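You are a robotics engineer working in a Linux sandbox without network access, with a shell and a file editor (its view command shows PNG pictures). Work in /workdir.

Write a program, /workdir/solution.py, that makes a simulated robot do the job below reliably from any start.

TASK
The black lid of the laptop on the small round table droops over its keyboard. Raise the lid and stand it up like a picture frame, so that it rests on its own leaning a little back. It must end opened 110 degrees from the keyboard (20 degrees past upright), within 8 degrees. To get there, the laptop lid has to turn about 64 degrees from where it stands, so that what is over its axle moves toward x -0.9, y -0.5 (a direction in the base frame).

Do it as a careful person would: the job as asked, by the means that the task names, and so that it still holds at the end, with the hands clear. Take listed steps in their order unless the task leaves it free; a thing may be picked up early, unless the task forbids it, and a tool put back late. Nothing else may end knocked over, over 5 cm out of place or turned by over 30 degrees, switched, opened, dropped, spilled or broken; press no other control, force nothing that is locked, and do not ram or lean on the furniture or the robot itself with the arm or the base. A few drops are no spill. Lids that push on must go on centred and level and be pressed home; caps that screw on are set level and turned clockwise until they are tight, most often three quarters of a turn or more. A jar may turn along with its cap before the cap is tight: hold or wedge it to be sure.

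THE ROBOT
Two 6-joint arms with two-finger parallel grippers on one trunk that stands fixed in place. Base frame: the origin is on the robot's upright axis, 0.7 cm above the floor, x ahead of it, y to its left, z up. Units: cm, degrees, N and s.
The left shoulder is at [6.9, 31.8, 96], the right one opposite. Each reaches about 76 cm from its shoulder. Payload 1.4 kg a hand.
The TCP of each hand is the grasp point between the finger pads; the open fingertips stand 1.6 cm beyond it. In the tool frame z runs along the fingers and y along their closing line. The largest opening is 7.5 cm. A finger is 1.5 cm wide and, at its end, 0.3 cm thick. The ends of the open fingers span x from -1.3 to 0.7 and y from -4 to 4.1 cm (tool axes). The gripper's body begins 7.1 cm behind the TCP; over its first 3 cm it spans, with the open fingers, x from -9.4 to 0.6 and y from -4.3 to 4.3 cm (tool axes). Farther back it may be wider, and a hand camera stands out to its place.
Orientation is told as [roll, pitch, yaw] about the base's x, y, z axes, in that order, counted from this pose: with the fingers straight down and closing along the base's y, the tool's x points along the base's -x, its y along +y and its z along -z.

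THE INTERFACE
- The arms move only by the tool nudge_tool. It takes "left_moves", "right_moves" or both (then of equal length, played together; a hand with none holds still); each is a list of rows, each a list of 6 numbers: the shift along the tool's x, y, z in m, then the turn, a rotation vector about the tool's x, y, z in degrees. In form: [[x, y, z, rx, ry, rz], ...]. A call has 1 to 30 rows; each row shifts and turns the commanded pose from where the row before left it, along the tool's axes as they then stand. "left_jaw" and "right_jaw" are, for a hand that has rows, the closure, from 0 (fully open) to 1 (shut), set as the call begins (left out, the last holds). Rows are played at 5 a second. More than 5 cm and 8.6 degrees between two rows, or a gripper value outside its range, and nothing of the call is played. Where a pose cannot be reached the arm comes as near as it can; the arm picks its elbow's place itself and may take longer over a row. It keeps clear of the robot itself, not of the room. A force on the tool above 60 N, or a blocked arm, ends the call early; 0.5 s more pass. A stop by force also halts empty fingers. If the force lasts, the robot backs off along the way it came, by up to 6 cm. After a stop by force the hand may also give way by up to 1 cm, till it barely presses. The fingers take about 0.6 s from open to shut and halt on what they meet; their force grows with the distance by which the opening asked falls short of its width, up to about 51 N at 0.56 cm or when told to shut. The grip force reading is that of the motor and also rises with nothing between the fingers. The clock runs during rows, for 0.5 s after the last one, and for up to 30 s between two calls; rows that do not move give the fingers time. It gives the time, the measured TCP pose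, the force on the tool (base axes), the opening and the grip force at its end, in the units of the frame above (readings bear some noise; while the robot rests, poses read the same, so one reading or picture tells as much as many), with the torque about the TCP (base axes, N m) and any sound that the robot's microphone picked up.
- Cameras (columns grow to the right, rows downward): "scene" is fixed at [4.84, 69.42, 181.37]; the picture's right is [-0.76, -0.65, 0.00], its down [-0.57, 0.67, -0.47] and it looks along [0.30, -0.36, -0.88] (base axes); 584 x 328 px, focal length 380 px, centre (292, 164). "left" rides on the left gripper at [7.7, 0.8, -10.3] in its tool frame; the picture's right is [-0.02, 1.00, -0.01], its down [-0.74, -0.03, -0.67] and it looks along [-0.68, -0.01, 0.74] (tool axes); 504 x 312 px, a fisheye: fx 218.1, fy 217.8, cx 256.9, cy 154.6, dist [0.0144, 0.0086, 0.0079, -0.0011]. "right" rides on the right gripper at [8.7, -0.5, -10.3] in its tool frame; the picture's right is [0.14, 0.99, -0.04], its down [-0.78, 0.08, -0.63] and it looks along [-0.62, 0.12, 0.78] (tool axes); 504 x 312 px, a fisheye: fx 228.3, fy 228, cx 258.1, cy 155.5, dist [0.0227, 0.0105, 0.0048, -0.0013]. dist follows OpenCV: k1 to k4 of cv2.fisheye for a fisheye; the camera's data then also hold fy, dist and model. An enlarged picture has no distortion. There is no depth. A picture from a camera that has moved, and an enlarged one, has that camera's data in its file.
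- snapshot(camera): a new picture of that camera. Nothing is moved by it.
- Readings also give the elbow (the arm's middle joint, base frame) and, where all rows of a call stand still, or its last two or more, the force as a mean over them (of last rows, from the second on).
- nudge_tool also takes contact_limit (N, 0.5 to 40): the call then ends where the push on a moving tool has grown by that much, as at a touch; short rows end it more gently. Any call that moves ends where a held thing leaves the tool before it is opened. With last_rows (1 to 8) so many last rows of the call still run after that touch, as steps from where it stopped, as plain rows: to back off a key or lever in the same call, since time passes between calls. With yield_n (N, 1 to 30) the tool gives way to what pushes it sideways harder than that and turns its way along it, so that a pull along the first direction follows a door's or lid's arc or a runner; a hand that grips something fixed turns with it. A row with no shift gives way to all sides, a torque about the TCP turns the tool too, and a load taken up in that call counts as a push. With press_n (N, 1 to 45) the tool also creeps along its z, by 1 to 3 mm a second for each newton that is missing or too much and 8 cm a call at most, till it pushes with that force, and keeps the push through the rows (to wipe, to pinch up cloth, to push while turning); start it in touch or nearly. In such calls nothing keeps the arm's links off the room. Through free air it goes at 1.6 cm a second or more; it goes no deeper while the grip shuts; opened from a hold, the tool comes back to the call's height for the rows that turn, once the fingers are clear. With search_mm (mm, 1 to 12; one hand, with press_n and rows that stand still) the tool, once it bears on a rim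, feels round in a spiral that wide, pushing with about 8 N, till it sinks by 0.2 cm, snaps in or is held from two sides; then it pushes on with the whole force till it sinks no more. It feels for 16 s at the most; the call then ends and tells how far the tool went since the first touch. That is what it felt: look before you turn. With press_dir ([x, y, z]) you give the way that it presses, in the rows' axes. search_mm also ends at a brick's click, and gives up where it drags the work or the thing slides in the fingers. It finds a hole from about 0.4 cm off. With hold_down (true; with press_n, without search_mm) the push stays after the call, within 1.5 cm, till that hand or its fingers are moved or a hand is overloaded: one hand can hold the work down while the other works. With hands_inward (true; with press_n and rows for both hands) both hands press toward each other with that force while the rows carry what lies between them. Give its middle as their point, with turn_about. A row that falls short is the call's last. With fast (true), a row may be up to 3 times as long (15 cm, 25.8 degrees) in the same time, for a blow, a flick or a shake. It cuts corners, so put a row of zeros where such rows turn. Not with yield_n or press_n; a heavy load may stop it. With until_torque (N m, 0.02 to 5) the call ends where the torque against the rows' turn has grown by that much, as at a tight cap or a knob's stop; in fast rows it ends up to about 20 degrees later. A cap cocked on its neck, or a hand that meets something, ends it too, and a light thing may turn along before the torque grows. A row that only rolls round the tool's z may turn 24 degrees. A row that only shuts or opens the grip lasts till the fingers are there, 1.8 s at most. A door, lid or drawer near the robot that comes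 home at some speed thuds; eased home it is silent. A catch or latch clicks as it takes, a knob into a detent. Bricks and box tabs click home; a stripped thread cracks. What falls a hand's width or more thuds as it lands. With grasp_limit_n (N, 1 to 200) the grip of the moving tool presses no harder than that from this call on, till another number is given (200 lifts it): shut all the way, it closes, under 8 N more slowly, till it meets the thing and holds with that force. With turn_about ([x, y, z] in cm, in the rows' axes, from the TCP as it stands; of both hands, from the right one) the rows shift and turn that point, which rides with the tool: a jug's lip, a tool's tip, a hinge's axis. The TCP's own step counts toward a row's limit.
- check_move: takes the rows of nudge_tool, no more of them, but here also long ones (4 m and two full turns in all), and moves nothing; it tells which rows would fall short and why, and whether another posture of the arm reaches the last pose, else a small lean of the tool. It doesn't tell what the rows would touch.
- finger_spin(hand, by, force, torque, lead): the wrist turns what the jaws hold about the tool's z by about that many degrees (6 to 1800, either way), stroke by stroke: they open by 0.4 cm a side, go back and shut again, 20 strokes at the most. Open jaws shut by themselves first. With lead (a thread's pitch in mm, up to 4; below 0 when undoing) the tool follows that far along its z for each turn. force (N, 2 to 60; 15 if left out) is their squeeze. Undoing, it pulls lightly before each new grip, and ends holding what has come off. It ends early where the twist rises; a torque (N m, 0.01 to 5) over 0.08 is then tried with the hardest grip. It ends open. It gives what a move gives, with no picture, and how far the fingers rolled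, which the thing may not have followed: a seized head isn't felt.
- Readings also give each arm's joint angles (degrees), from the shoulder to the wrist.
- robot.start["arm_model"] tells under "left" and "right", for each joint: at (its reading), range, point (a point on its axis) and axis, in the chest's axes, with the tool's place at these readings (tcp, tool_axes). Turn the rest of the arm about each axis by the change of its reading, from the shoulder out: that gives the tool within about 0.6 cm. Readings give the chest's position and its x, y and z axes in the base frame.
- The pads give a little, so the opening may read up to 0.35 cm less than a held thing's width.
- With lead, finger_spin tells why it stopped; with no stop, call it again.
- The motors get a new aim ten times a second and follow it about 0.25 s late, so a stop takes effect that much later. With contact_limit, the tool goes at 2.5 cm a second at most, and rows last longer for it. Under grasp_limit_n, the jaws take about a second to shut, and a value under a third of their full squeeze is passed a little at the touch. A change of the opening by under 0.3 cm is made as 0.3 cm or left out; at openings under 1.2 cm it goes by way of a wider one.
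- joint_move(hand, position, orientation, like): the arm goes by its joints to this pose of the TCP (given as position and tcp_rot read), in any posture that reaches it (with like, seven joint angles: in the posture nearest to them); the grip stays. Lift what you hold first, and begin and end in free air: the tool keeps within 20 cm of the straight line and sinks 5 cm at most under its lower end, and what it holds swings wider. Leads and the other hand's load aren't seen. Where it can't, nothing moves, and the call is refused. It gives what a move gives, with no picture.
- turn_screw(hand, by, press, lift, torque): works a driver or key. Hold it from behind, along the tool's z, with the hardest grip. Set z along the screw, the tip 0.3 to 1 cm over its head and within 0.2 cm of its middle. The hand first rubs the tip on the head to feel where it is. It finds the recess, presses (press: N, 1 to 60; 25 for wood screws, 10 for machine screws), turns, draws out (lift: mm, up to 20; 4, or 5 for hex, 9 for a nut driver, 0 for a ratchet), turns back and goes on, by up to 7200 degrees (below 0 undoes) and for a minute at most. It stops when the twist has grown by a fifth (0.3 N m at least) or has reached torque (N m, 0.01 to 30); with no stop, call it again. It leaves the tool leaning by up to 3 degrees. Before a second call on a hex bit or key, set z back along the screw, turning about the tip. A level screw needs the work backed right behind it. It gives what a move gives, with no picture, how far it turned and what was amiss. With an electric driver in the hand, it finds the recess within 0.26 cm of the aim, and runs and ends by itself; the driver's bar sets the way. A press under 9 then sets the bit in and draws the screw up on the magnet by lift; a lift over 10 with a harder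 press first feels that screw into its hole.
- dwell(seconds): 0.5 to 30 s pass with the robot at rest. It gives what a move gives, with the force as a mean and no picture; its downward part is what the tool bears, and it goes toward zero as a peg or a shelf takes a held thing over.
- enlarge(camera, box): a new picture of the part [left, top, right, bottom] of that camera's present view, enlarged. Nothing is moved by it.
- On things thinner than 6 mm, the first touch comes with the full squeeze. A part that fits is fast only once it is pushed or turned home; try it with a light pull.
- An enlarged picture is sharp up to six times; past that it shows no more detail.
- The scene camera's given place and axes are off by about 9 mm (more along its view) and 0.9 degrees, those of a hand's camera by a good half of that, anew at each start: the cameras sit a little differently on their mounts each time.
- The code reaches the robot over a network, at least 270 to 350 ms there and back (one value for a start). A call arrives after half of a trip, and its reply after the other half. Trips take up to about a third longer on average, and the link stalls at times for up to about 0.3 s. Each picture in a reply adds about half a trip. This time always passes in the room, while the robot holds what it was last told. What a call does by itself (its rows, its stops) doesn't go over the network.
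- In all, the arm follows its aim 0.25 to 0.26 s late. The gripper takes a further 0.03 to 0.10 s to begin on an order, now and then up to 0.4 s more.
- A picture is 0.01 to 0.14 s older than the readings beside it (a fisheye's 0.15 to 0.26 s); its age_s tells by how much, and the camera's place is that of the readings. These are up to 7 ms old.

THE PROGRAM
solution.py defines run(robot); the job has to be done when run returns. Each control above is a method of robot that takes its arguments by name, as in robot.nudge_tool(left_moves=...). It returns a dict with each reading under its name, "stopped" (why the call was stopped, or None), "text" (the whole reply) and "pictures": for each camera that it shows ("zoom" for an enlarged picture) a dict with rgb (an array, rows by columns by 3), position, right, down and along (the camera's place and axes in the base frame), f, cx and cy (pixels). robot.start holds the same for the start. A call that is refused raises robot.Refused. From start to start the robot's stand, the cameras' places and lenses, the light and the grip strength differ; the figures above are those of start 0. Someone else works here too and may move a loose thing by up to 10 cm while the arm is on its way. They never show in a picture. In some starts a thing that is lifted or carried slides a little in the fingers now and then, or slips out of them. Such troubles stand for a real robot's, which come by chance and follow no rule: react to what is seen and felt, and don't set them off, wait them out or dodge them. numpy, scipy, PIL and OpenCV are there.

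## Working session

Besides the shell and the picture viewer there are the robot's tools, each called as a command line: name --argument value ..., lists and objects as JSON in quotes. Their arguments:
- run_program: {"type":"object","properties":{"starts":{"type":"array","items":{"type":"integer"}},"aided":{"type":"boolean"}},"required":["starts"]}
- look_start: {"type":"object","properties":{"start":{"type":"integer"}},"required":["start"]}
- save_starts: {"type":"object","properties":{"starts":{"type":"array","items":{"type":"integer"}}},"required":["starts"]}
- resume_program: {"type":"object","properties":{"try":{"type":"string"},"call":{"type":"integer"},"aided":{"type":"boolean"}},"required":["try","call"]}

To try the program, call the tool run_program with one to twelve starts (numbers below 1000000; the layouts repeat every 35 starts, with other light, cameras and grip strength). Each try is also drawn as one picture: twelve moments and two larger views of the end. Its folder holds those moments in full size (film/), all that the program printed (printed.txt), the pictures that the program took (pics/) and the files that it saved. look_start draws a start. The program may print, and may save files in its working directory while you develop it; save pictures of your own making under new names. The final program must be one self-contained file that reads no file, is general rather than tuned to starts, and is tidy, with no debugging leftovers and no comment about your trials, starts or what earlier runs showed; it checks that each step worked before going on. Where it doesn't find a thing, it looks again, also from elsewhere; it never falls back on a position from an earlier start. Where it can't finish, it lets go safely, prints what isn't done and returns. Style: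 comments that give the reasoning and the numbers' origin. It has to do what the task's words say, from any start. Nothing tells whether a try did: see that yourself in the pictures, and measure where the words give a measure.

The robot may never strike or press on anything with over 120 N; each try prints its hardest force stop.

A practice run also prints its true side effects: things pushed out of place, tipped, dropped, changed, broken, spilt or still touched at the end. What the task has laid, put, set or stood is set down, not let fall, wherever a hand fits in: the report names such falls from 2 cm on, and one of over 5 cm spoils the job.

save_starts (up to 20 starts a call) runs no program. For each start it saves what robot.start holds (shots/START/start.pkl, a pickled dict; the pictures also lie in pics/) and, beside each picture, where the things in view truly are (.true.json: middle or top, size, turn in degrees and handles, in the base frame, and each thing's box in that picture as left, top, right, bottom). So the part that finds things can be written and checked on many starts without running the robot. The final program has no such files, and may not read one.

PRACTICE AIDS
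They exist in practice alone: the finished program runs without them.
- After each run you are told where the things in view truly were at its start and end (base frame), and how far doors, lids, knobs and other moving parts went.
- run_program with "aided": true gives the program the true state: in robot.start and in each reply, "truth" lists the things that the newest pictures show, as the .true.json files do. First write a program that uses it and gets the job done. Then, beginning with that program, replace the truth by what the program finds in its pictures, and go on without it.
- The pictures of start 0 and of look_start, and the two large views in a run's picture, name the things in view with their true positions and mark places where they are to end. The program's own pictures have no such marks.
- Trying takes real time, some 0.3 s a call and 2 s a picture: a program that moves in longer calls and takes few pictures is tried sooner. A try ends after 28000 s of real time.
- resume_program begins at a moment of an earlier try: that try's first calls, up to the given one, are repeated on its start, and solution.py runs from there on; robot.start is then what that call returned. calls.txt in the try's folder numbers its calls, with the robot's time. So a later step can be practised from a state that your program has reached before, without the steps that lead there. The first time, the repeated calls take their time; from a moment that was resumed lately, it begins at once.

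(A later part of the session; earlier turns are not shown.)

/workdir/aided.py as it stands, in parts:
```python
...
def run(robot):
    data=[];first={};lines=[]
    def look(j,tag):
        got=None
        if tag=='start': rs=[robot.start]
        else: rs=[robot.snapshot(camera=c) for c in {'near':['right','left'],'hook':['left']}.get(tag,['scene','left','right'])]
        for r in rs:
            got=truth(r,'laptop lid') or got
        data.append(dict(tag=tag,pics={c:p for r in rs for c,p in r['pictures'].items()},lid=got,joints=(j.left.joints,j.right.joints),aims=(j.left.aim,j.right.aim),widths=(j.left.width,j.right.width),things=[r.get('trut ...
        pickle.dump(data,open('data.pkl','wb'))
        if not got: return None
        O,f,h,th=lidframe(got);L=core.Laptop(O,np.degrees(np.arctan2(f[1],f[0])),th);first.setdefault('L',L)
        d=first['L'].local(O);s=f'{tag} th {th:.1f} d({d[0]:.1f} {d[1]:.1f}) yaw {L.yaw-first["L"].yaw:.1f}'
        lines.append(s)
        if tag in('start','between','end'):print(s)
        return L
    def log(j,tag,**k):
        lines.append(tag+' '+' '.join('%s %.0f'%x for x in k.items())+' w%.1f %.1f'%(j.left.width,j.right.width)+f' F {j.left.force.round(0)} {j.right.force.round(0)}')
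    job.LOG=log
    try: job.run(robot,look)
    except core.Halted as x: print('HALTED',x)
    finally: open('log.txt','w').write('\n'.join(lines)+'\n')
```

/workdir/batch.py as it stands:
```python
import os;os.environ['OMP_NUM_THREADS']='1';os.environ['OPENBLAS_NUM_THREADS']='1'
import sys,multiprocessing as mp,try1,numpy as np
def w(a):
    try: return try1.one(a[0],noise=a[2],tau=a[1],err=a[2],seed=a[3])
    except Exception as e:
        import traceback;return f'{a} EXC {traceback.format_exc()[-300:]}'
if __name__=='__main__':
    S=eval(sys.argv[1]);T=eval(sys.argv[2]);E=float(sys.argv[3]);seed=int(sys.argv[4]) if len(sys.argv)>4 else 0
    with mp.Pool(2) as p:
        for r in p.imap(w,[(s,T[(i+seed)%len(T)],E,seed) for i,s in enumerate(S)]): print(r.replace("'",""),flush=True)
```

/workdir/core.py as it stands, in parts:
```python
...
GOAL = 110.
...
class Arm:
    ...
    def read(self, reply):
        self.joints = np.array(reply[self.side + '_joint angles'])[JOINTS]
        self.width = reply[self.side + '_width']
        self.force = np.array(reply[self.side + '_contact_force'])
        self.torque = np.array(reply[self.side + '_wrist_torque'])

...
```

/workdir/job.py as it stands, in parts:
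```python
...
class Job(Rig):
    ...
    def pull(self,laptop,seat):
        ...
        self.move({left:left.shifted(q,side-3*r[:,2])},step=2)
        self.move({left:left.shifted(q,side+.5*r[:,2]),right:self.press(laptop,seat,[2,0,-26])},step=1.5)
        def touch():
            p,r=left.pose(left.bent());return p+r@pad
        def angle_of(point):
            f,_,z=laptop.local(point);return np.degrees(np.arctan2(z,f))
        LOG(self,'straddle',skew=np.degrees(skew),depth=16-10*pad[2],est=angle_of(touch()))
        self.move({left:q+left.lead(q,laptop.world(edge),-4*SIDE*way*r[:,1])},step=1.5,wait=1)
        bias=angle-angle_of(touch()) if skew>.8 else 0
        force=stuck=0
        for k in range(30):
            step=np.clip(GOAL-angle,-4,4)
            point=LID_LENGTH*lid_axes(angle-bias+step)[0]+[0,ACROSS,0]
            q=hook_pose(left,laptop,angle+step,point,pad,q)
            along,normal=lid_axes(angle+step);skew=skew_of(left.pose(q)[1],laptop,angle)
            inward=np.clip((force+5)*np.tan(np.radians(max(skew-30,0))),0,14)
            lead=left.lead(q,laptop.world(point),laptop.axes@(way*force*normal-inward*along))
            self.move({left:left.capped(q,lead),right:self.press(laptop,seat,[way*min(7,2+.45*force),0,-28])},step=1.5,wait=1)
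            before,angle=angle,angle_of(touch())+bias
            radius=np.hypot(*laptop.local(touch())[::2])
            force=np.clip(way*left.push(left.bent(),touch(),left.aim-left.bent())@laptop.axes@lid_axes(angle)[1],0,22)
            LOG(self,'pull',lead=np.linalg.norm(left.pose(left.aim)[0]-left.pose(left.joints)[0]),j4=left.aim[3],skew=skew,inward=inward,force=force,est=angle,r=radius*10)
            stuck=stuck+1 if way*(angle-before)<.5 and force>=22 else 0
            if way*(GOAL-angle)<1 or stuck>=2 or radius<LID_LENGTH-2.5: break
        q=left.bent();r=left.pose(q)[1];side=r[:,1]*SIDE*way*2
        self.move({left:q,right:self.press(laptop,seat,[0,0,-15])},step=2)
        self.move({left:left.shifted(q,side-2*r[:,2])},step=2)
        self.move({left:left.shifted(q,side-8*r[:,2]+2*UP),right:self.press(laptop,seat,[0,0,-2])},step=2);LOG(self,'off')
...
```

```bash
cd /workdir && python - <<'E'
s=open('job.py').read()
s=s.replace("step=np.clip(GOAL-angle,-4,4)","step=np.clip(GOAL+1.5*way-angle,-4.5,4.5)")
s=s.replace("if way*(GOAL-angle)<1 or","if way*(GOAL-angle)<.5 or")
s=s.replace("bias=angle-angle_of(touch()) if skew>.8 else 0","bias=angle-angle_of(touch()) if angle>90 else 0")
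open('job.py','w').write(s)
E
time python batch.py "[s for s in range(35) if s not in (0,7,9,19)]" "[.6,3.4,1.6,3.4]" 1 | sed 's/err: 1.0, seed: 0//'
```

```text
1 {tau: 0.6, } lev 75 th 111.8 d(0.0 0.0) yaw 0.1 tilt 0.0 maxtilt 0 lead 21 t 100 {} 
2 {tau: 3.4, } lev 68 th 109.1 d(-0.2 0.0) yaw -0.3 tilt 0.0 maxtilt 3 lead 19 t 100 {} 
3 {tau: 1.6, } lev 68 th 108.7 d(0.3 0.1) yaw 0.9 tilt 0.0 maxtilt 0 lead 21 t 85 {} 
4 {tau: 3.4, } lev 70 th 108.0 d(-0.1 -0.2) yaw -1.1 tilt 0.0 maxtilt 3 lead 21 t 185 {} 
5 {tau: 0.6, } lev 73 th 109.3 d(-0.0 0.0) yaw -0.1 tilt 0.0 maxtilt 0 lead 21 t 87 {} 
6 {tau: 3.4, } lev 70 th 110.7 d(-0.0 0.2) yaw 2.0 tilt 0.0 maxtilt 0 lead 21 t 100 {} 
8 {tau: 1.6, } lev 73 th 112.3 d(-0.1 0.0) yaw -0.1 tilt 0.0 maxtilt 0 lead 21 t 88 {} 
10 {tau: 3.4, } lev 66 th 108.8 d(-0.9 0.2) yaw 0.3 tilt 0.0 maxtilt 3 lead 21 t 113 {} 
11 {tau: 0.6, } lev 73 th 110.8 d(-0.0 0.0) yaw 0.0 tilt 0.0 maxtilt 0 lead 21 t 86 {} 
12 {tau: 3.4, } lev 67 th 105.6 d(-1.3 0.3) yaw 1.6 tilt 0.0 maxtilt 4 lead 21 t 140 {(rightmotor, lid): 5} 
13 {tau: 1.6, } lev 68 th 106.1 d(0.3 0.1) yaw 0.8 tilt 0.0 maxtilt 0 lead 21 t 90 {} 
14 {tau: 3.4, } lev 66 th 110.0 d(-0.3 0.1) yaw -0.1 tilt 0.0 maxtilt 5 lead 21 t 93 {} 
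15 {tau: 0.6, } lev 74 th 109.0 d(-0.0 0.0) yaw 0.1 tilt 0.0 maxtilt 0 lead 21 t 103 {} 
16 {tau: 3.4, } lev 66 th 105.1 d(-1.1 0.4) yaw 0.9 tilt 0.0 maxtilt 0 lead 21 t 110 {(rightmotor, lid): 6} 
17 {tau: 1.6, } lev 69 th 112.8 d(-0.0 0.0) yaw 0.0 tilt 0.0 maxtilt 0 lead 20 t 86 {} 
18 {tau: 3.4, } lev 66 th 106.0 d(-0.5 0.2) yaw -1.4 tilt 0.0 maxtilt 6 lead 21 t 101 {} 
20 {tau: 0.6, } lev 73 th 109.9 d(-0.1 0.0) yaw -0.2 tilt 0.0 maxtilt 0 lead 21 t 127 {} 
21 {tau: 3.4, } lev 73 th 107.3 d(-0.0 0.0) yaw 0.3 tilt 0.0 maxtilt 1 lead 19 t 110 {} 
22 {tau: 1.6, } lev 71 th 109.4 d(-0.3 0.0) yaw -0.4 tilt 0.0 maxtilt 0 lead 19 t 88 {} 
23 {tau: 3.4, } lev 73 th 109.9 d(-0.4 -0.1) yaw -1.6 tilt 0.0 maxtilt 4 lead 21 t 107 {} 
24 {tau: 0.6, } lev 66 th 111.3 d(0.3 0.1) yaw 0.6 tilt 0.0 maxtilt 0 lead 21 t 84 {} 
25 {tau: 3.4, } lev 69 th 108.4 d(-0.6 -0.1) yaw -1.1 tilt 0.0 maxtilt 5 lead 21 t 94 {} 
26 {tau: 1.6, } lev 69 th 111.2 d(-0.5 0.0) yaw -1.2 tilt 0.0 maxtilt 0 lead 21 t 91 {} 
27 {tau: 3.4, } lev 67 th 105.3 d(-1.3 0.3) yaw 0.5 tilt 0.0 maxtilt 5 lead 21 t 123 {} 
28 {tau: 0.6, } lev 73 th 112.9 d(0.0 0.0) yaw 0.1 tilt 0.0 maxtilt 0 lead 19 t 81 {} 
29 {tau: 3.4, } lev 73 th 112.8 d(-0.1 -0.3) yaw -1.5 tilt 0.0 maxtilt 5 lead 21 t 94 {} 
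30 {tau: 1.6, } lev 70 th 108.0 d(0.3 0.1) yaw 0.8 tilt 0.0 maxtilt 0 lead 21 t 104 {} 
31 {tau: 3.4, } lev 68 th 107.8 d(-0.6 -0.2) yaw -1.3 tilt 0.0 maxtilt 1 lead 21 t 110 {} 
32 {tau: 0.6, } lev 69 th 112.2 d(0.1 0.0) yaw -0.0 tilt 0.0 maxtilt 0 lead 21 t 87 {} 
33 {tau: 3.4, } lev 63 th 108.7 d(-2.3 0.5) yaw 0.9 tilt 0.0 maxtilt 7 lead 21 t 198 {} 
34 {tau: 1.6, } lev 66 th 108.7 d(-0.2 0.1) yaw -0.2 tilt 0.0 maxtilt 0 lead 21 t 92 {(rightmotor, lid): 5} 
real	1m9.489s
user	2m13.275s
sys	0m0.271s
```

```bash
cd /workdir && python - <<'E'
s=open('aided.py').read()
s=s.replace("        if tag in('start','between','end'):print(s)\n","        if tag in('between','end'):short.append(s)\n")
s=s.replace("data=[];first={};lines=[]","data=[];first={};lines=[];short=[];forces=[]")
s=s.replace("    def log(j,tag,**k):\n","    def log(j,tag,**k):\n        if tag=='pull':forces.append(k['force'])\n")
s=s.replace("finally: open","finally:\n        print('F',np.round(np.median(forces or [0])),'|'.join(short));open")
open('aided.py','w').write(s)
E
cp aided.py solution.py
```

```text
(no output)
```

run_program --starts '[3,10,11,12,16,18,25,31,33,34]' --aided true

```text
start 3: the program ran to its end; ended at 88 s after 54 calls; force stops 0; side effects: laptop is still touched; picture: runs/022_start3/film.png
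truly, at the start (base frame, cm): laptop lid middle [58.7, -4.1, 85.5], turned to 60.4 degrees (shut 0.0, open 130.0); parts carton middle [57.6, 28.2, 78.8], turned 101.0 degrees; parts box lid middle [56.1, 18.8, 78.7], turned 89.0 degrees; adapter lead middle [58.3, -26.2, 74.3]; small parts box middle [56.1, 18.8, 76.4], turned 89.0 degrees; laptop cable plug middle [58.2, -20.1, 74.8], turned 164.0 degrees; usb adapter middle [62.6, -29.4, 71.1], turned 6.0 degrees; small screwdriver middle [34.7, -2.1, 74.8], turned 104.0 degrees; small screwdriver middle [27.8, 4.3, 74.8], turned -59.0 degrees; water bottle middle [71.2, 16.3, 87.6], turned 93.0 degrees; usb cable middle [69.6, -17.1, 74.9]; bottle cap middle [71.2, 16.3, 102.5], turned 93.0 degrees; laptop middle [64.9, -5.9, 74.8], turned 164.0 degrees
truly, at the end (base frame, cm): laptop lid middle [56.8, -3.5, 86.1], turned to 67.4 degrees (shut 0.0, open 130.0); usb cable middle [70.0, -18.2, 74.6]; laptop cable plug middle [57.2, -19.7, 74.8], turned 163.0 degrees; adapter lead middle [57.2, -25.9, 74.4]; laptop middle [64.2, -5.6, 74.8], turned 163.0 degrees; usb plug middle [81.0, -6.7, 74.4], turned 72.0 degrees; laptop power key middle [60.0, 8.4, 75.6], slid to -0.0 (shut 0.0, open 0.1); small screwdriver middle [34.7, -2.1, 74.8], turned 104.0 degrees; parts box lid middle [56.1, 18.8, 78.7], turned 89.0 degrees; water bottle middle [71.2, 16.3, 87.6], turned 93.0 degrees; small parts box middle [56.1, 18.8, 76.4], turned 89.0 degrees; bottle cap middle [71.2, 16.3, 102.5], turned 93.0 degrees; small screwdriver middle [27.8, 4.3, 74.8], turned -59.0 degrees; parts carton middle [57.6, 28.2, 78.8], turned 101.0 degrees
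truly, parts that move: laptop lid turns from 0 (shut) to 130 (open) degrees: 60.4 at the start, 60.2 to 67.4 on the way, 67.4 at the end; laptop power key slides from 0 (shut) to 1 (open) mm: -0 at the start, -0 to -0 on the way, -0 at the end
HALTED stopped in row 3 (left hand): the arm was blocked; the commanded pose is now the measured one
F 9.0 between th 66.5 d(-0.7 0.2) yaw -1.1

start 10: the program ran to its end; ended at 118 s after 71 calls; force stops 0; side effects: laptop was pushed out of place; laptop is still touched; laptop lid is still touched; picture: runs/022_start10/film.png
truly, at the start (base frame, cm): laptop lid middle [63.5, 1.9, 84.4], turned to 51.0 degrees (shut 0.0, open 130.0); parts carton middle [53.9, 34.1, 78.6], turned 126.0 degrees; parts box lid middle [56.4, 24.5, 78.6], turned 101.0 degrees; small parts box middle [56.4, 24.5, 76.3], turned 101.0 degrees; small screwdriver middle [31.6, 15.4, 74.5], turned -86.0 degrees; adapter lead middle [65.2, -19.7, 74.2]; small screwdriver middle [38.2, 3.6, 74.5], turned 146.0 degrees; water bottle middle [72.3, 26.3, 87.5], turned 123.0 degrees; bottle cap middle [72.3, 26.3, 102.3], turned 123.0 degrees; laptop middle [68.3, 1.4, 74.6], turned 174.0 degrees
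truly, at the end (base frame, cm): laptop lid middle [48.8, 4.0, 86.6], turned to 91.1 degrees (shut 0.0, open 130.0); laptop cable plug middle [58.6, -11.3, 74.7], turned -179.0 degrees; adapter lead middle [60.3, -17.5, 75.3]; usb adapter middle [65.5, -22.0, 74.3], turned 58.0 degrees; laptop middle [61.0, 4.2, 74.6], turned -179.0 degrees; usb cable middle [80.6, -9.3, 73.6]; small screwdriver middle [38.2, 3.6, 74.5], turned 146.0 degrees; laptop power key middle [52.9, 16.4, 75.5], slid to -0.0 (shut 0.0, open 0.1); usb plug middle [86.1, 9.5, 74.3], turned 146.0 degrees; small screwdriver middle [31.6, 15.4, 74.5], turned -86.0 degrees; parts box lid middle [56.4, 24.5, 78.6], turned 101.0 degrees; small parts box middle [56.4, 24.5, 76.3], turned 101.0 degrees; water bottle middle [72.3, 26.3, 87.5], turned 123.0 degrees; bottle cap middle [72.3, 26.3, 102.3], turned 123.0 degrees; parts carton middle [53.9, 34.1, 78.6], turned 126.0 degrees
truly, parts that move: laptop lid turns from 0 (shut) to 130 (open) degrees: 51 at the start, 50.9 to 91.1 on the way, 91.1 at the end; laptop power key slides from 0 (shut) to 1 (open) mm: -0 at the start, -0 to -0 on the way, -0 at the end
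HALTED stopped in row 2 (left hand): the arm was blocked (hand on something outside); the commanded pose is now the measured one
F 21.0 between th 61.8 d(1.5 1.5) yaw -9.9

start 11: the program ran to its end; ended at 143 s after 95 calls; force stops 0; side effects: none; picture: runs/022_start11/film.png
truly, at the start (base frame, cm): laptop lid middle [63.9, -3.4, 84.4], turned to 45.7 degrees (shut 0.0, open 130.0); parts carton middle [55.0, 29.8, 78.9], turned 55.0 degrees; parts box lid middle [58.9, 20.5, 79.2], turned 106.0 degrees; small parts box middle [58.9, 20.5, 76.9], turned 106.0 degrees; adapter lead middle [61.3, -24.8, 74.9]; small screwdriver middle [34.3, 7.3, 75.3], turned -111.0 degrees; small screwdriver middle [34.2, -6.1, 75.3], turned 101.0 degrees; usb adapter middle [65.6, -28.1, 71.6], turned 8.0 degrees; water bottle middle [76.8, 16.6, 88.1], turned 136.0 degrees; laptop middle [67.7, -4.5, 75.3], turned 165.0 degrees; bottle cap middle [76.8, 16.6, 103.0], turned 136.0 degrees; usb cable middle [76.6, -14.4, 74.8]
truly, at the end (base frame, cm): laptop lid middle [52.7, -0.4, 86.4], turned to 109.4 degrees (shut 0.0, open 130.0); adapter lead middle [61.4, -24.9, 74.8]; laptop cable plug middle [61.3, -18.7, 75.3], turned 165.0 degrees; small screwdriver middle [34.3, 7.3, 75.3], turned -111.0 degrees; usb adapter middle [65.5, -28.1, 71.5], turned 7.0 degrees; small screwdriver middle [34.2, -6.1, 75.3], turned 101.0 degrees; parts box lid middle [58.9, 20.5, 79.2], turned 106.0 degrees; bottle cap middle [76.8, 16.6, 103.0], turned 136.0 degrees; small parts box middle [58.9, 20.5, 76.9], turned 106.0 degrees; parts carton middle [55.0, 29.8, 78.9], turned 55.0 degrees; usb cable middle [76.6, -14.5, 74.8]; laptop middle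 [67.8, -4.5, 75.3], turned 165.0 degrees; water bottle middle [76.8, 16.6, 88.1], turned 136.0 degrees
truly, parts that move: laptop lid turns from 0 (shut) to 130 (open) degrees: 45.7 at the start, 45.6 to 109.4 on the way, 109.4 at the end; laptop power key slides from 0 (shut) to 1 (open) mm: -0 at the start, -0 to -0 on the way, -0 at the end
F 8.0 between th 70.7 d(0.1 0.0) yaw 0.0|between th 109.4 d(0.1 0.0) yaw 0.0|end th 109.4 d(0.1 0.0) yaw 0.0

start 12: the program ran to its end; ended at 60 s after 39 calls; force stops 0; side effects: laptop is still touched; laptop lid is still touched; picture: runs/022_start12/film.png
truly, at the start (base frame, cm): laptop lid middle [63.2, -3.7, 85.3], turned to 62.1 degrees (shut 0.0, open 130.0); parts carton middle [60.1, 29.1, 78.1], turned 84.0 degrees; parts box lid middle [58.9, 18.2, 78.3], turned 109.0 degrees; small screwdriver middle [33.4, 11.7, 74.3], turned -48.0 degrees; small parts box middle [58.9, 18.2, 76.0], turned 109.0 degrees; adapter lead middle [65.4, -25.7, 74.0]; laptop cable plug middle [64.7, -19.7, 74.4], turned 170.0 degrees; small screwdriver middle [39.8, -2.2, 74.3], turned 116.0 degrees; water bottle middle [70.2, 20.7, 87.2], turned 85.0 degrees; bottle cap middle [70.2, 20.7, 102.1], turned 85.0 degrees; laptop middle [69.8, -4.8, 74.4], turned 170.0 degrees
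truly, at the end (base frame, cm): laptop lid middle [62.9, -3.6, 85.4], turned to 63.4 degrees (shut 0.0, open 130.0); laptop cable plug middle [64.5, -19.6, 74.4], turned 170.0 degrees; laptop middle [69.7, -4.8, 74.4], turned 170.0 degrees; adapter lead middle [65.3, -25.7, 73.9]; usb cable middle [80.3, -15.0, 73.6]; usb adapter middle [69.7, -28.7, 70.4], turned 15.0 degrees; small screwdriver middle [39.8, -2.2, 74.3], turned 116.0 degrees; usb plug middle [89.7, 2.3, 74.0], turned 96.0 degrees; small parts box middle [58.9, 18.2, 76.0], turned 109.0 degrees; parts box lid middle [58.9, 18.2, 78.3], turned 109.0 degrees; small screwdriver middle [33.4, 11.7, 74.3], turned -48.0 degrees; water bottle middle [70.2, 20.7, 87.2], turned 85.0 degrees; parts carton middle [60.1, 29.1, 78.1], turned 84.0 degrees; bottle cap middle [70.2, 20.7, 102.1], turned 85.0 degrees
truly, parts that move: laptop lid turns from 0 (shut) to 130 (open) degrees: 62.1 at the start, 61.9 to 63.4 on the way, 63.4 at the end
HALTED stopped in row 2 (right hand): the arm was blocked (hand on something outside); the commanded pose is now the measured one
F 0.0

start 16: the program ran to its end; ended at 171 s after 97 calls; force stops 0; side effects: laptop was pushed out of place; picture: runs/022_start16/film.png
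truly, at the start (base frame, cm): laptop lid middle [63.4, -2.0, 84.5], turned to 61.0 degrees (shut 0.0, open 130.0); parts carton middle [55.9, 29.8, 78.0], turned 131.0 degrees; parts box lid middle [58.1, 19.6, 77.7], turned 104.0 degrees; small parts box middle [58.1, 19.6, 75.4], turned 104.0 degrees; small screwdriver middle [38.1, 11.0, 73.7], turned -33.0 degrees; small screwdriver middle [38.0, -2.8, 73.7], turned 144.0 degrees; adapter lead middle [65.8, -23.9, 73.3]; water bottle middle [75.8, 18.2, 86.6], turned 66.0 degrees; bottle cap middle [75.8, 18.2, 101.5], turned 66.0 degrees; usb cable middle [76.7, -14.4, 73.7]; laptop middle [69.8, -2.9, 73.8], turned 171.0 degrees
truly, at the end (base frame, cm): laptop lid middle [48.5, -3.0, 85.0], turned to 107.8 degrees (shut 0.0, open 130.0); adapter lead middle [65.0, -22.9, 73.7]; laptop cable plug middle [63.2, -16.7, 73.8], turned -173.0 degrees; small screwdriver middle [38.0, -2.8, 73.7], turned 144.0 degrees; usb adapter middle [69.5, -27.1, 70.9], turned 31.0 degrees; small screwdriver middle [38.1, 11.0, 73.7], turned -33.0 degrees; usb cable middle [77.6, -14.9, 73.2]; laptop middle [63.8, -1.0, 73.8], turned -173.0 degrees; parts box lid middle [58.1, 19.6, 77.7], turned 104.0 degrees; small parts box middle [58.1, 19.6, 75.4], turned 104.0 degrees; bottle cap middle [75.7, 18.7, 101.5], turned 64.0 degrees
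truly, parts that move: laptop lid turns from 0 (shut) to 130 (open) degrees: 61 at the start, 60.7 to 107.8 on the way, 107.8 at the end; laptop power key slides from 0 (shut) to 1 (open) mm: -0 at the start, -0 to -0 on the way, -0 at the end
F 20.0 between th 63.9 d(-0.2 0.3) yaw -0.6|between th 99.5 d(-5.5 -2.1) yaw 15.5|between th 107.8 d(-5.8 -2.2) yaw 16.1|end th 107.8 d(-5.9 -2.2) yaw 16.1

start 18: the program ran to its end; ended at 179 s after 114 calls; force stops 0; side effects: none; picture: runs/022_start18/film.png
truly, at the start (base frame, cm): laptop lid middle [62.4, -5.1, 84.7], turned to 45.7 degrees (shut 0.0, open 130.0); parts carton middle [52.1, 27.0, 79.5], turned 127.0 degrees; parts box lid middle [56.8, 18.0, 79.5], turned 113.0 degrees; small parts box middle [56.8, 18.0, 77.2], turned 113.0 degrees; small screwdriver middle [32.4, -9.4, 75.5], turned 133.0 degrees; adapter lead middle [61.8, -26.6, 75.1]; laptop cable plug middle [61.1, -20.6, 75.6], turned 170.0 degrees; small screwdriver middle [31.4, 4.1, 75.5], turned -118.0 degrees; water bottle middle [72.8, 18.4, 88.4], turned 113.0 degrees; bottle cap middle [72.8, 18.4, 103.3], turned 113.0 degrees; usb cable middle [72.8, -17.0, 75.5]; laptop middle [66.4, -5.8, 75.6], turned 170.0 degrees
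truly, at the end (base frame, cm): laptop lid middle [49.4, -2.6, 86.8], turned to 108.0 degrees (shut 0.0, open 130.0); adapter lead middle [60.0, -26.3, 75.3]; laptop cable plug middle [59.4, -20.1, 75.6], turned 170.0 degrees; usb adapter middle [64.3, -30.1, 72.3], turned 21.0 degrees; small screwdriver middle [31.4, 4.1, 75.5], turned -118.0 degrees; small screwdriver middle [32.4, -9.4, 75.5], turned 133.0 degrees; parts box lid middle [56.8, 18.0, 79.5], turned 113.0 degrees; usb cable middle [72.7, -18.3, 75.2]; laptop power key middle [58.9, 8.2, 76.4], slid to -0.0 (shut 0.0, open 0.1); bottle cap middle [72.8, 18.4, 103.3], turned 113.0 degrees; small parts box middle [56.8, 18.0, 77.2], turned 113.0 degrees; parts carton middle [52.1, 27.0, 79.5], turned 127.0 degrees; laptop middle [64.6, -5.3, 75.6], turned 170.0 degrees; water bottle middle [72.8, 18.4, 88.4], turned 113.0 degrees
truly, parts that move: laptop lid turns from 0 (shut) to 130 (open) degrees: 45.7 at the start, 45.7 to 108 on the way, 108 at the end; laptop power key slides from 0 (shut) to 1 (open) mm: -0 at the start, -0 to -0 on the way, -0 at the end
F 15.0 between th 66.2 d(0.6 1.0) yaw -6.4|between th 102.8 d(-1.9 0.1) yaw 0.6|between th 108.0 d(-1.9 0.1) yaw 0.6|end th 108.0 d(-1.8 0.1) yaw 0.0

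start 25: the program ran to its end; ended at 135 s after 90 calls; force stops 0; side effects: none; picture: runs/022_start25/film.png
truly, at the start (base frame, cm): laptop lid middle [61.9, -8.1, 85.5], turned to 61.3 degrees (shut 0.0, open 130.0); small screwdriver middle [34.6, -11.3, 74.6], turned 127.0 degrees; parts carton middle [61.1, 24.2, 78.6], turned 101.0 degrees; small screwdriver middle [36.7, 8.5, 74.6], turned -108.0 degrees; adapter lead middle [61.5, -30.2, 74.3]; laptop cable plug middle [61.5, -24.0, 74.8], turned 164.0 degrees; parts box lid middle [60.5, 14.6, 78.7], turned 102.0 degrees; small parts box middle [60.5, 14.6, 76.4], turned 102.0 degrees; laptop middle [68.2, -9.9, 74.8], turned 164.0 degrees; water bottle middle [74.8, 11.6, 87.6], turned 46.0 degrees; usb cable middle [76.8, -20.9, 74.3]; bottle cap middle [74.8, 11.6, 102.4], turned 46.0 degrees
truly, at the end (base frame, cm): laptop lid middle [53.0, -5.5, 85.8], turned to 110.0 degrees (shut 0.0, open 130.0); adapter lead middle [61.5, -30.2, 74.3]; laptop cable plug middle [61.4, -24.0, 74.8], turned 164.0 degrees; small screwdriver middle [36.7, 8.5, 74.6], turned -108.0 degrees; usb adapter middle [65.8, -33.4, 71.1], turned 6.0 degrees; bottle cap middle [74.8, 11.6, 102.4], turned 46.0 degrees; parts box lid middle [60.5, 14.6, 78.7], turned 102.0 degrees; small screwdriver middle [34.6, -11.3, 74.6], turned 127.0 degrees; laptop power key middle [63.9, 4.2, 75.6], slid to -0.0 (shut 0.0, open 0.1); small parts box middle [60.5, 14.6, 76.4], turned 102.0 degrees; water bottle middle [74.8, 11.6, 87.6], turned 46.0 degrees; usb cable middle [76.8, -20.9, 74.3]; parts carton middle [61.1, 24.2, 78.6], turned 101.0 degrees; laptop middle [68.2, -9.9, 74.8], turned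 164.0 degrees
truly, parts that move: laptop lid turns from 0 (shut) to 130 (open) degrees: 61.3 at the start, 61 to 110 on the way, 110 at the end; laptop power key slides from 0 (shut) to 1 (open) mm: -0 at the start, -0 to -0 on the way, -0 at the end
F 7.0 between th 69.7 d(-0.0 0.1) yaw 0.0|between th 110.0 d(-0.0 0.1) yaw 0.0|end th 110.0 d(-0.0 0.1) yaw 0.0

start 31: the program ran to its end; ended at 112 s after 69 calls; force stops 0; side effects: none; picture: runs/022_start31/film.png
truly, at the start (base frame, cm): laptop lid middle [62.8, -8.9, 84.8], turned to 55.0 degrees (shut 0.0, open 130.0); parts carton middle [59.2, 24.6, 78.5], turned 74.0 degrees; small screwdriver middle [35.7, -10.9, 74.5], turned 131.0 degrees; adapter lead middle [60.8, -30.6, 74.1]; laptop cable plug middle [60.9, -24.5, 74.6], turned 163.0 degrees; small screwdriver middle [34.0, 10.4, 74.5], turned -31.0 degrees; parts box lid middle [61.4, 14.1, 78.5], turned 88.0 degrees; small parts box middle [61.4, 14.1, 76.2], turned 88.0 degrees; usb adapter middle [65.0, -34.0, 70.9], turned 5.0 degrees; laptop middle [68.0, -10.5, 74.6], turned 163.0 degrees; water bottle middle [72.9, 11.9, 87.4], turned 114.0 degrees; usb cable middle [74.7, -22.3, 74.2]; bottle cap middle [72.9, 11.9, 102.3], turned 114.0 degrees
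truly, at the end (base frame, cm): laptop lid middle [52.7, -5.7, 85.6], turned to 110.5 degrees (shut 0.0, open 130.0); adapter lead middle [60.7, -30.6, 74.1]; laptop cable plug middle [60.7, -24.5, 74.6], turned 162.0 degrees; usb adapter middle [64.8, -34.0, 70.8], turned 7.0 degrees; bottle cap middle [72.9, 11.9, 102.3], turned 114.0 degrees; small screwdriver middle [34.0, 10.4, 74.5], turned -31.0 degrees; small screwdriver middle [35.7, -10.9, 74.5], turned 131.0 degrees; parts box lid middle [61.4, 14.1, 78.5], turned 88.0 degrees; usb cable middle [74.6, -22.4, 74.2]; small parts box middle [61.4, 14.1, 76.2], turned 88.0 degrees; water bottle middle [72.9, 11.9, 87.4], turned 114.0 degrees; laptop middle [67.9, -10.5, 74.6], turned 162.0 degrees; parts carton middle [59.2, 24.6, 78.5], turned 74.0 degrees
truly, parts that move: laptop lid turns from 0 (shut) to 130 (open) degrees: 55 at the start, 54.8 to 110.5 on the way, 110.5 at the end; laptop power key slides from 0 (shut) to 1 (open) mm: -0 at the start, -0 to -0 on the way, -0 at the end
F 5.0 between th 70.4 d(-0.2 0.0) yaw 0.0|between th 110.5 d(-0.2 0.0) yaw 0.0|end th 110.5 d(-0.2 0.0) yaw 0.0

start 33: the program ran to its end; ended at 121 s after 75 calls; force stops 0; side effects: none; picture: runs/022_start33/film.png
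truly, at the start (base frame, cm): laptop lid middle [66.0, -1.6, 84.7], turned to 45.7 degrees (shut 0.0, open 130.0); small screwdriver middle [35.2, 12.5, 75.6], turned -90.0 degrees; parts box lid middle [59.4, 20.5, 79.5], turned 109.0 degrees; small parts box middle [59.4, 20.5, 77.2], turned 109.0 degrees; parts carton middle [63.4, 30.3, 79.5], turned 158.0 degrees; adapter lead middle [65.5, -23.1, 75.1]; small screwdriver middle [37.2, 3.3, 75.6], turned 129.0 degrees; water bottle middle [73.4, 24.1, 88.4], turned 53.0 degrees; bottle cap middle [73.4, 24.1, 103.3], turned 53.0 degrees; laptop middle [70.0, -2.3, 75.6], turned 170.0 degrees
truly, at the end (base frame, cm): laptop lid middle [54.2, 1.0, 86.7], turned to 109.8 degrees (shut 0.0, open 130.0); adapter lead middle [65.2, -22.7, 75.3]; laptop cable plug middle [64.4, -16.6, 75.6], turned 170.0 degrees; usb adapter middle [69.9, -26.1, 72.3], turned 27.0 degrees; small screwdriver middle [37.2, 3.3, 75.6], turned 129.0 degrees; small screwdriver middle [35.2, 12.5, 75.6], turned -90.0 degrees; parts box lid middle [59.4, 20.5, 79.5], turned 109.0 degrees; bottle cap middle [73.4, 24.1, 103.3], turned 53.0 degrees; small parts box middle [59.4, 20.5, 77.2], turned 109.0 degrees; laptop power key middle [64.1, 11.7, 76.4], slid to -0.0 (shut 0.0, open 0.1); usb cable middle [79.7, -12.5, 75.1]; laptop middle [69.7, -1.8, 75.6], turned 170.0 degrees; water bottle middle [73.4, 24.1, 88.4], turned 53.0 degrees; parts carton middle [63.4, 30.3, 79.5], turned 158.0 degrees
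truly, parts that move: laptop lid turns from 0 (shut) to 130 (open) degrees: 45.7 at the start, 45.6 to 109.8 on the way, 109.8 at the end; laptop power key slides from 0 (shut) to 1 (open) mm: -0 at the start, -0 to -0 on the way, -0 at the end
F 10.0 between th 68.5 d(-0.1 0.5) yaw -0.7|between th 109.8 d(-0.2 0.5) yaw -0.7|end th 109.8 d(-0.2 0.5) yaw -0.7

start 34: the program ran to its end; ended at 185 s after 106 calls; force stops 0; side effects: none; picture: runs/022_start34/film.png
truly, at the start (base frame, cm): laptop lid middle [65.5, 0.5, 83.4], turned to 48.7 degrees (shut 0.0, open 130.0); parts carton middle [52.3, 31.9, 77.6], turned 138.0 degrees; parts box lid middle [59.6, 24.8, 77.8], turned 77.0 degrees; small screwdriver middle [34.5, 15.8, 73.8], turned -51.0 degrees; small parts box middle [59.6, 24.8, 75.5], turned 77.0 degrees; small screwdriver middle [39.2, -4.4, 73.8], turned 128.0 degrees; adapter lead middle [65.8, -21.1, 73.5]; water bottle middle [72.7, 22.0, 86.7], turned 105.0 degrees; bottle cap middle [72.7, 22.0, 101.6], turned 105.0 degrees
truly, at the end (base frame, cm): laptop lid middle [63.8, 0.7, 84.3], turned to 56.7 degrees (shut 0.0, open 130.0); adapter lead middle [64.9, -21.2, 73.5]; laptop cable plug middle [64.2, -15.1, 73.9], turned 170.0 degrees; usb adapter middle [68.9, -24.4, 69.8], turned 12.0 degrees; bottle cap middle [72.7, 22.0, 101.6], turned 105.0 degrees; small screwdriver middle [34.5, 15.8, 73.8], turned -51.0 degrees; small screwdriver middle [39.2, -4.4, 73.8], turned 128.0 degrees; parts box lid middle [59.6, 24.8, 77.8], turned 77.0 degrees; parts carton middle [52.3, 31.9, 77.6], turned 138.0 degrees; small parts box middle [59.6, 24.8, 75.5], turned 77.0 degrees; water bottle middle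 [72.7, 22.0, 86.7], turned 105.0 degrees; usb cable middle [78.1, -12.2, 73.1]; laptop middle [69.4, -0.3, 73.9], turned 170.0 degrees
truly, parts that move: laptop lid turns from 0 (shut) to 130 (open) degrees: 48.7 at the start, 48.6 to 58.5 on the way, 56.7 at the end; laptop power key slides from 0 (shut) to 1 (open) mm: -0 at the start, -0 to -0 on the way, -0 at the end
F 2.0 between th 58.5 d(-0.5 0.1) yaw -1.2|between th 57.9 d(-0.5 0.1) yaw -1.2|between th 57.7 d(-0.5 0.1) yaw -1.2|between th 57.3 d(-0.5 0.1) yaw -1.2|end th 56.7 d(-0.7 0.1) yaw -0.7
```

```bash
cd /workdir && for s in 3 10 12 16 34; do echo == $s; awk '!/^lever/ || NR%3==0' runs/022_start$s/log.txt | sed 's/ tf.* H/ H/; s/w[0-9.]* [0-9.]* F//; s/\. */ /g' | cut -c1-110 | grep -v "^views\|^near\|^hook\|^off\|^levered\|^pulled\|heave [01] " | head -32; done
```

```text
== 3
start th 60 4 d(0 0 0 0) yaw 0 0
seated z 12 f 145  [-3 3 3 ] [-0 -3 12 ]
lever s 340 heave 3 lag 2 f 1 h 3 z -4 H 53  [-2 2 4 ] [ 4 0 10 ]
lever s 400 heave 4 lag -0 f -1 h 2 z -4 H 58  [-2 0 4 ] [ 8 -0 10 ]
lever s 460 heave 3 lag 2 f 2 h -1 z -4 H 64  [-2 1 4 ] [ 7 -1 11 ]
lever s 500 heave 9 lag 7 f 11 h -6 z -4 H 69  [-1 1 2 ] [ 9 -3 11 ]
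lever s 520 heave 17 lag 9 f 9 h -6 z -5 H 70  [-12 4 4 ] [ 8 -4 11 ]
lever s 540 heave 24 lag -2 f -11 h 2 z -4 H 71  [-17 6 3 ] [20 -6 14 ]
lever s 600 heave 22 lag -0 f -10 h 5 z -1 H 74  [-16 6 2 ] [17 -3 14 ]
between th 66 5 d(-0 7 0 2) yaw -1 1
straddle skew 57 depth 30 est 65  [-8 5 0 ] [-3 2 25 ]
pull lead 3 j4 59 skew 54 inward 2 force 7 est 67 r 226  [ 9 -6 1 ] [ 2 0 27 ]
pull lead 8 j4 67 skew 53 inward 5 force 11 est 70 r 231  [10 -4 2 ] [-2 0 28 ]
== 10
start th 51 0 d(0 0 0 0) yaw 0 0
seated z -4 f 140  [-10 6 10 ] [-1 -2 11 ]
lever s 400 heave 4 lag 11 f 18 h -12 z 4 H 54  [-11 2 10 ] [ 1 -1 10 ]
lever s 420 heave 12 lag 8 f 16 h -9 z 6 H 56  [-15 4 10 ] [13 -5 8 ]
lever s 480 heave 18 lag -1 f -7 h 1 z 7 H 63  [-19 4 9 ] [ 8 -6 13 ]
lever s 540 heave 16 lag -4 f -9 h 5 z 15 H 67  [-20 6 9 ] [ 6 -7 16 ]
lever s 600 heave 13 lag -3 f -7 h 6 z 21 H 71  [-16 3 8 ] [ 9 -5 17 ]
between th 61 8 d(1 5 1 5) yaw -9 9
straddle skew 68 depth 22 est 63  [-12 5 2 ] [-3 -0 20 ]
pull lead 6 j4 57 skew 65 inward 4 force 9 est 64 r 241  [10 -5 0 ] [-2 0 23 ]
pull lead 11 j4 71 skew 62 inward 9 force 13 est 67 r 238  [ 4 -0 1 ] [-2 2 23 ]
pull lead 12 j4 77 skew 57 inward 9 force 17 est 70 r 232  [10 -2 3 ] [-3 3 23 ]
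pull lead 13 j4 79 skew 52 inward 9 force 19 est 73 r 226  [20 -7 2 ] [-4 4 24 ]
pull lead 13 j4 81 skew 48 inward 8 force 20 est 76 r 222  [16 -4 2 ] [-2 3 24 ]
pull lead 13 j4 81 skew 43 inward 6 force 21 est 80 r 221  [22 -7 0 ] [-4 5 26 ]
pull lead 12 j4 81 skew 38 inward 3 force 21 est 84 r 222  [13 -1 -1 ] [-4 4 25 ]
pull lead 13 j4 81 skew 33 inward 1 force 21 est 87 r 226  [17 -5 -1 ] [-4 3 25 ]
pull lead 13 j4 81 skew 28 inward 0 force 21 est 91 r 232  [19 -6 3 ] [-2 4 26 ]
pull lead 14 j4 80 skew 24 inward 0 force 20 est 95 r 237  [19 -6 6 ] [-2 4 23 ]
pull lead 15 j4 72 skew 23 inward 0 force 21 est 97 r 239  [18 -6 6 ] [-3 4 24 ]
pull lead 16 j4 66 skew 23 inward 0 force 21 est 99 r 241  [18 -8 8 ] [-2 4 24 ]
pull lead 17 j4 60 skew 24 inward 0 force 21 est 102 r 244  [18 -8 9 ] [-3 4 24 ]
pull lead 17 j4 54 skew 24 inward 0 force 21 est 103 r 247  [18 -9 9 ] [-3 4 24 ]
pull lead 18 j4 50 skew 24 inward 0 force 21 est 105 r 249  [ 18 -10 10 ] [-3 4 24 ]
pull lead 19 j4 46 skew 24 inward 0 force 21 est 106 r 250  [17 -9 10 ] [-2 3 24 ]
pull lead 19 j4 43 skew 24 inward 0 force 21 est 106 r 251  [16 -9 10 ] [-3 4 24 ]
pull lead 19 j4 42 skew 24 inward 0 force 21 est 107 r 252  [17 -9 10 ] [-2 4 24 ]
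== 12
start th 62 1 d(0 0 0 0) yaw 0 0
seated z 6 f 145  [-5 5 5 ] [ 4 -3 10 ]
lever s 340 heave 2 lag 1 f -2 h 1 z -2 H 51  [-7 4 8 ] [-3 -1 11 ]
lever s 400 heave 3 lag 0 f -1 h 2 z -3 H 56  [-8 3 8 ] [ 3 0 10 ]
lever s 460 heave 3 lag -1 f -2 h 2 z -3 H 62  [-8 3 8 ] [ 2 1 11 ]
lever s 500 heave 6 lag 7 f 10 h -4 z -1 H 67  [-10 3 9 ] [ 2 1 11 ]
lever s 520 heave 14 lag 10 f 11 h -7 z -1 H 68  [-16 5 8 ] [11 -2 10 ]
lever s 520 heave 23 lag 9 f 9 h -6 z -2 H 68  [-26 10 8 ] [15 -4 11 ]
lever s 540 heave 30 lag 2 f 7 h 2 z 4 H 69  [-30 8 8 ] [14 -6 12 ]
== 16
start th 61 0 d(0 0 0 0) yaw 0 0
seated z -0 f 140  [-7 5 7 ] [ 2 -1 10 ]
lever s 500 heave 3 lag 9 f 11 h -7 z 2 H 66  [-6 3 6 ] [ 6 0 11 ]
lever s 520 heave 11 lag 11 f 10 h -6 z 2 H 67  [-9 2 6 ] [10 -2 10 ]
lever s 520 heave 20 lag 9 f 9 h -5 z 2 H 67  [-20 7 6 ] [11 -4 12 ]
lever s 560 heave 25 lag -0 f 1 h 4 z 11 H 69  [-24 6 6 ] [12 -6 16 ]
between th 63 9 d(-0 2 0 3) yaw -0 6
straddle skew 70 depth 20 est 65  [ 4 -2 5 ] [ 4 -1 19 ]
pull lead 5 j4 51 skew 66 inward 4 force 7 est 66 r 227  [ 8 -4 -0 ] [ 2 0 22 ]
pull lead 10 j4 62 skew 63 inward 8 force 14 est 67 r 225  [10 -0 1 ] [-5 1 24 ]
pull lead 14 j4 71 skew 60 inward 11 force 13 est 71 r 221  [10 2 4 ] [-3 2 24 ]
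pull lead 12 j4 73 skew 53 inward 8 force 19 est 72 r 219  [14 -2 -1 ] [-4 2 25 ]
pull lead 15 j4 80 skew 52 inward 10 force 20 est 75 r 219  [14 1 2 ] [-2 2 24 ]
pull lead 14 j4 80 skew 46 inward 7 force 21 est 79 r 217  [12 1 -0 ] [-1 2 24 ]
pull lead 14 j4 80 skew 40 inward 5 force 22 est 82 r 221  [21 -3 3 ] [-2 2 25 ]
pull lead 13 j4 79 skew 34 inward 2 force 21 est 87 r 224  [24 -5 2 ] [-3 2 25 ]
pull lead 13 j4 65 skew 31 inward 0 force 21 est 92 r 228  [20 -5 3 ] [-2 2 25 ]
pull lead 14 j4 50 skew 33 inward 1 force 20 est 97 r 233  [21 -6 6 ] [-1 2 25 ]
pull lead 16 j4 38 skew 35 inward 2 force 20 est 101 r 234  [17 -6 6 ] [-2 1 25 ]
pull lead 18 j4 29 skew 35 inward 2 force 21 est 106 r 239  [17 -5 9 ] [-2 2 24 ]
pull lead 19 j4 20 skew 34 inward 2 force 21 est 110 r 242  [16 -7 11 ] [-2 3 24 ]
between th 99 5 d(-5 5 -2 1) yaw 15 5
straddle skew 60 depth 30 est 98  [-5 4 1 ] [ 2 2 21 ]
pull lead 4 j4 -30 skew 62 inward 3 force 7 est 101 r 229  [ 6 -3 4 ] [-0 1 24 ]
pull lead 12 j4 -23 skew 61 inward 7 force 17 est 101 r 231  [14 -3 10 ] [-3 1 24 ]
pull lead 20 j4 -15 skew 61 inward 13 force 20 est 103 r 232  [16 -1 16 ] [-3 0 23 ]
pull lead 20 j4 -15 skew 59 inward 14 force 20 est 105 r 232  [13 2 18 ] [-3 1 24 ]
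pull lead 20 j4 -17 skew 58 inward 13 force 19 est 108 r 233  [12 3 18 ] [-3 0 24 ]
pull lead 20 j4 -17 skew 56 inward 12 force 18 est 110 r 233  [11 4 18 ] [-3 2 24 ]
between th 107 8 d(-5 8 -2 2) yaw 16 1
end th 107 8 d(-5 9 -2 2) yaw 16 1
end   [-1 2 -1 ] [-4 2 -3 ]
== 34
start th 48 7 d(0 0 0 0) yaw 0 0
seated z 3 f 143  [-4 4 5 ] [-1 -1 11 ]
lever s 380 heave 7 lag 11 f 18 h -10 z 3 H 53  [-7 2 8 ] [ 6 -2 9 ]
lever s 400 heave 15 lag 6 f 14 h -5 z 7 H 55  [-15 4 7 ] [ 4 -7 8 ]
lever s 460 heave 15 lag -2 f 0 h 3 z 12 H 61  [-15 4 7 ] [ 9 -5 11 ]
lever s 520 heave 18 lag 2 f 6 h -0 z 18 H 67  [-17 2 6 ] [10 -8 15 ]
lever s 580 heave 18 lag -4 f -2 h 5 z 27 H 70  [-20 6 7 ] [ 6 -7 18 ]
between th 58 5 d(-0 5 0 1) yaw -1 2
straddle skew 75 depth 13 est 60  [-4 3 4 ] [ 4 0 18 ]
pull lead 6 j4 53 skew 71 inward 4 force 8 est 61 r 230  [ 2 -1 1 ] [ 0 1 22 ]
pull lead 0 j4 66 skew 67 inward 10 force 1 est 82 r 108  [-2 1 -0 ] [-1 1 22 ]
between th 57 9 d(-0 5 0 1) yaw -1 2
straddle skew 76 depth 12 est 59  [-6 4 3 ] [ 4 0 20 ]
pull lead 6 j4 53 skew 72 inward 5 force 7 est 60 r 229  [-1 1 0 ] [ 1 0 21 ]
pull lead 0 j4 64 skew 68 inward 9 force 0 est 77 r 107  [-7 5 -0 ] [-1 1 22 ]
between th 57 7 d(-0 5 0 1) yaw -1 2
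straddle skew 76 depth 12 est 59  [-7 4 2 ] [ 4 0 19 ]
pull lead 6 j4 53 skew 72 inward 5 force 4 est 61 r 231  [ 7 -3 2 ] [ 4 2 21 ]
pull lead 0 j4 60 skew 67 inward 6 force 0 est 69 r 141  [-2 1 -1 ] [ 1 1 21 ]
between th 57 3 d(-0 5 0 1) yaw -1 2
straddle skew 76 depth 11 est 59  [-6 4 2 ] [ 1 1 20 ]
pull lead 7 j4 52 skew 73 inward 5 force 6 est 60 r 231  [ 7 -4 2 ] [-0 -0 21 ]
pull lead 1 j4 63 skew 69 inward 9 force 0 est 74 r 120  [ 7 -4 -1 ] [ 4 1 21 ]
end th 56 7 d(-0 7 0 1) yaw -0 7
end   [-1 2 -1 ] [10 -2 4 ]
```

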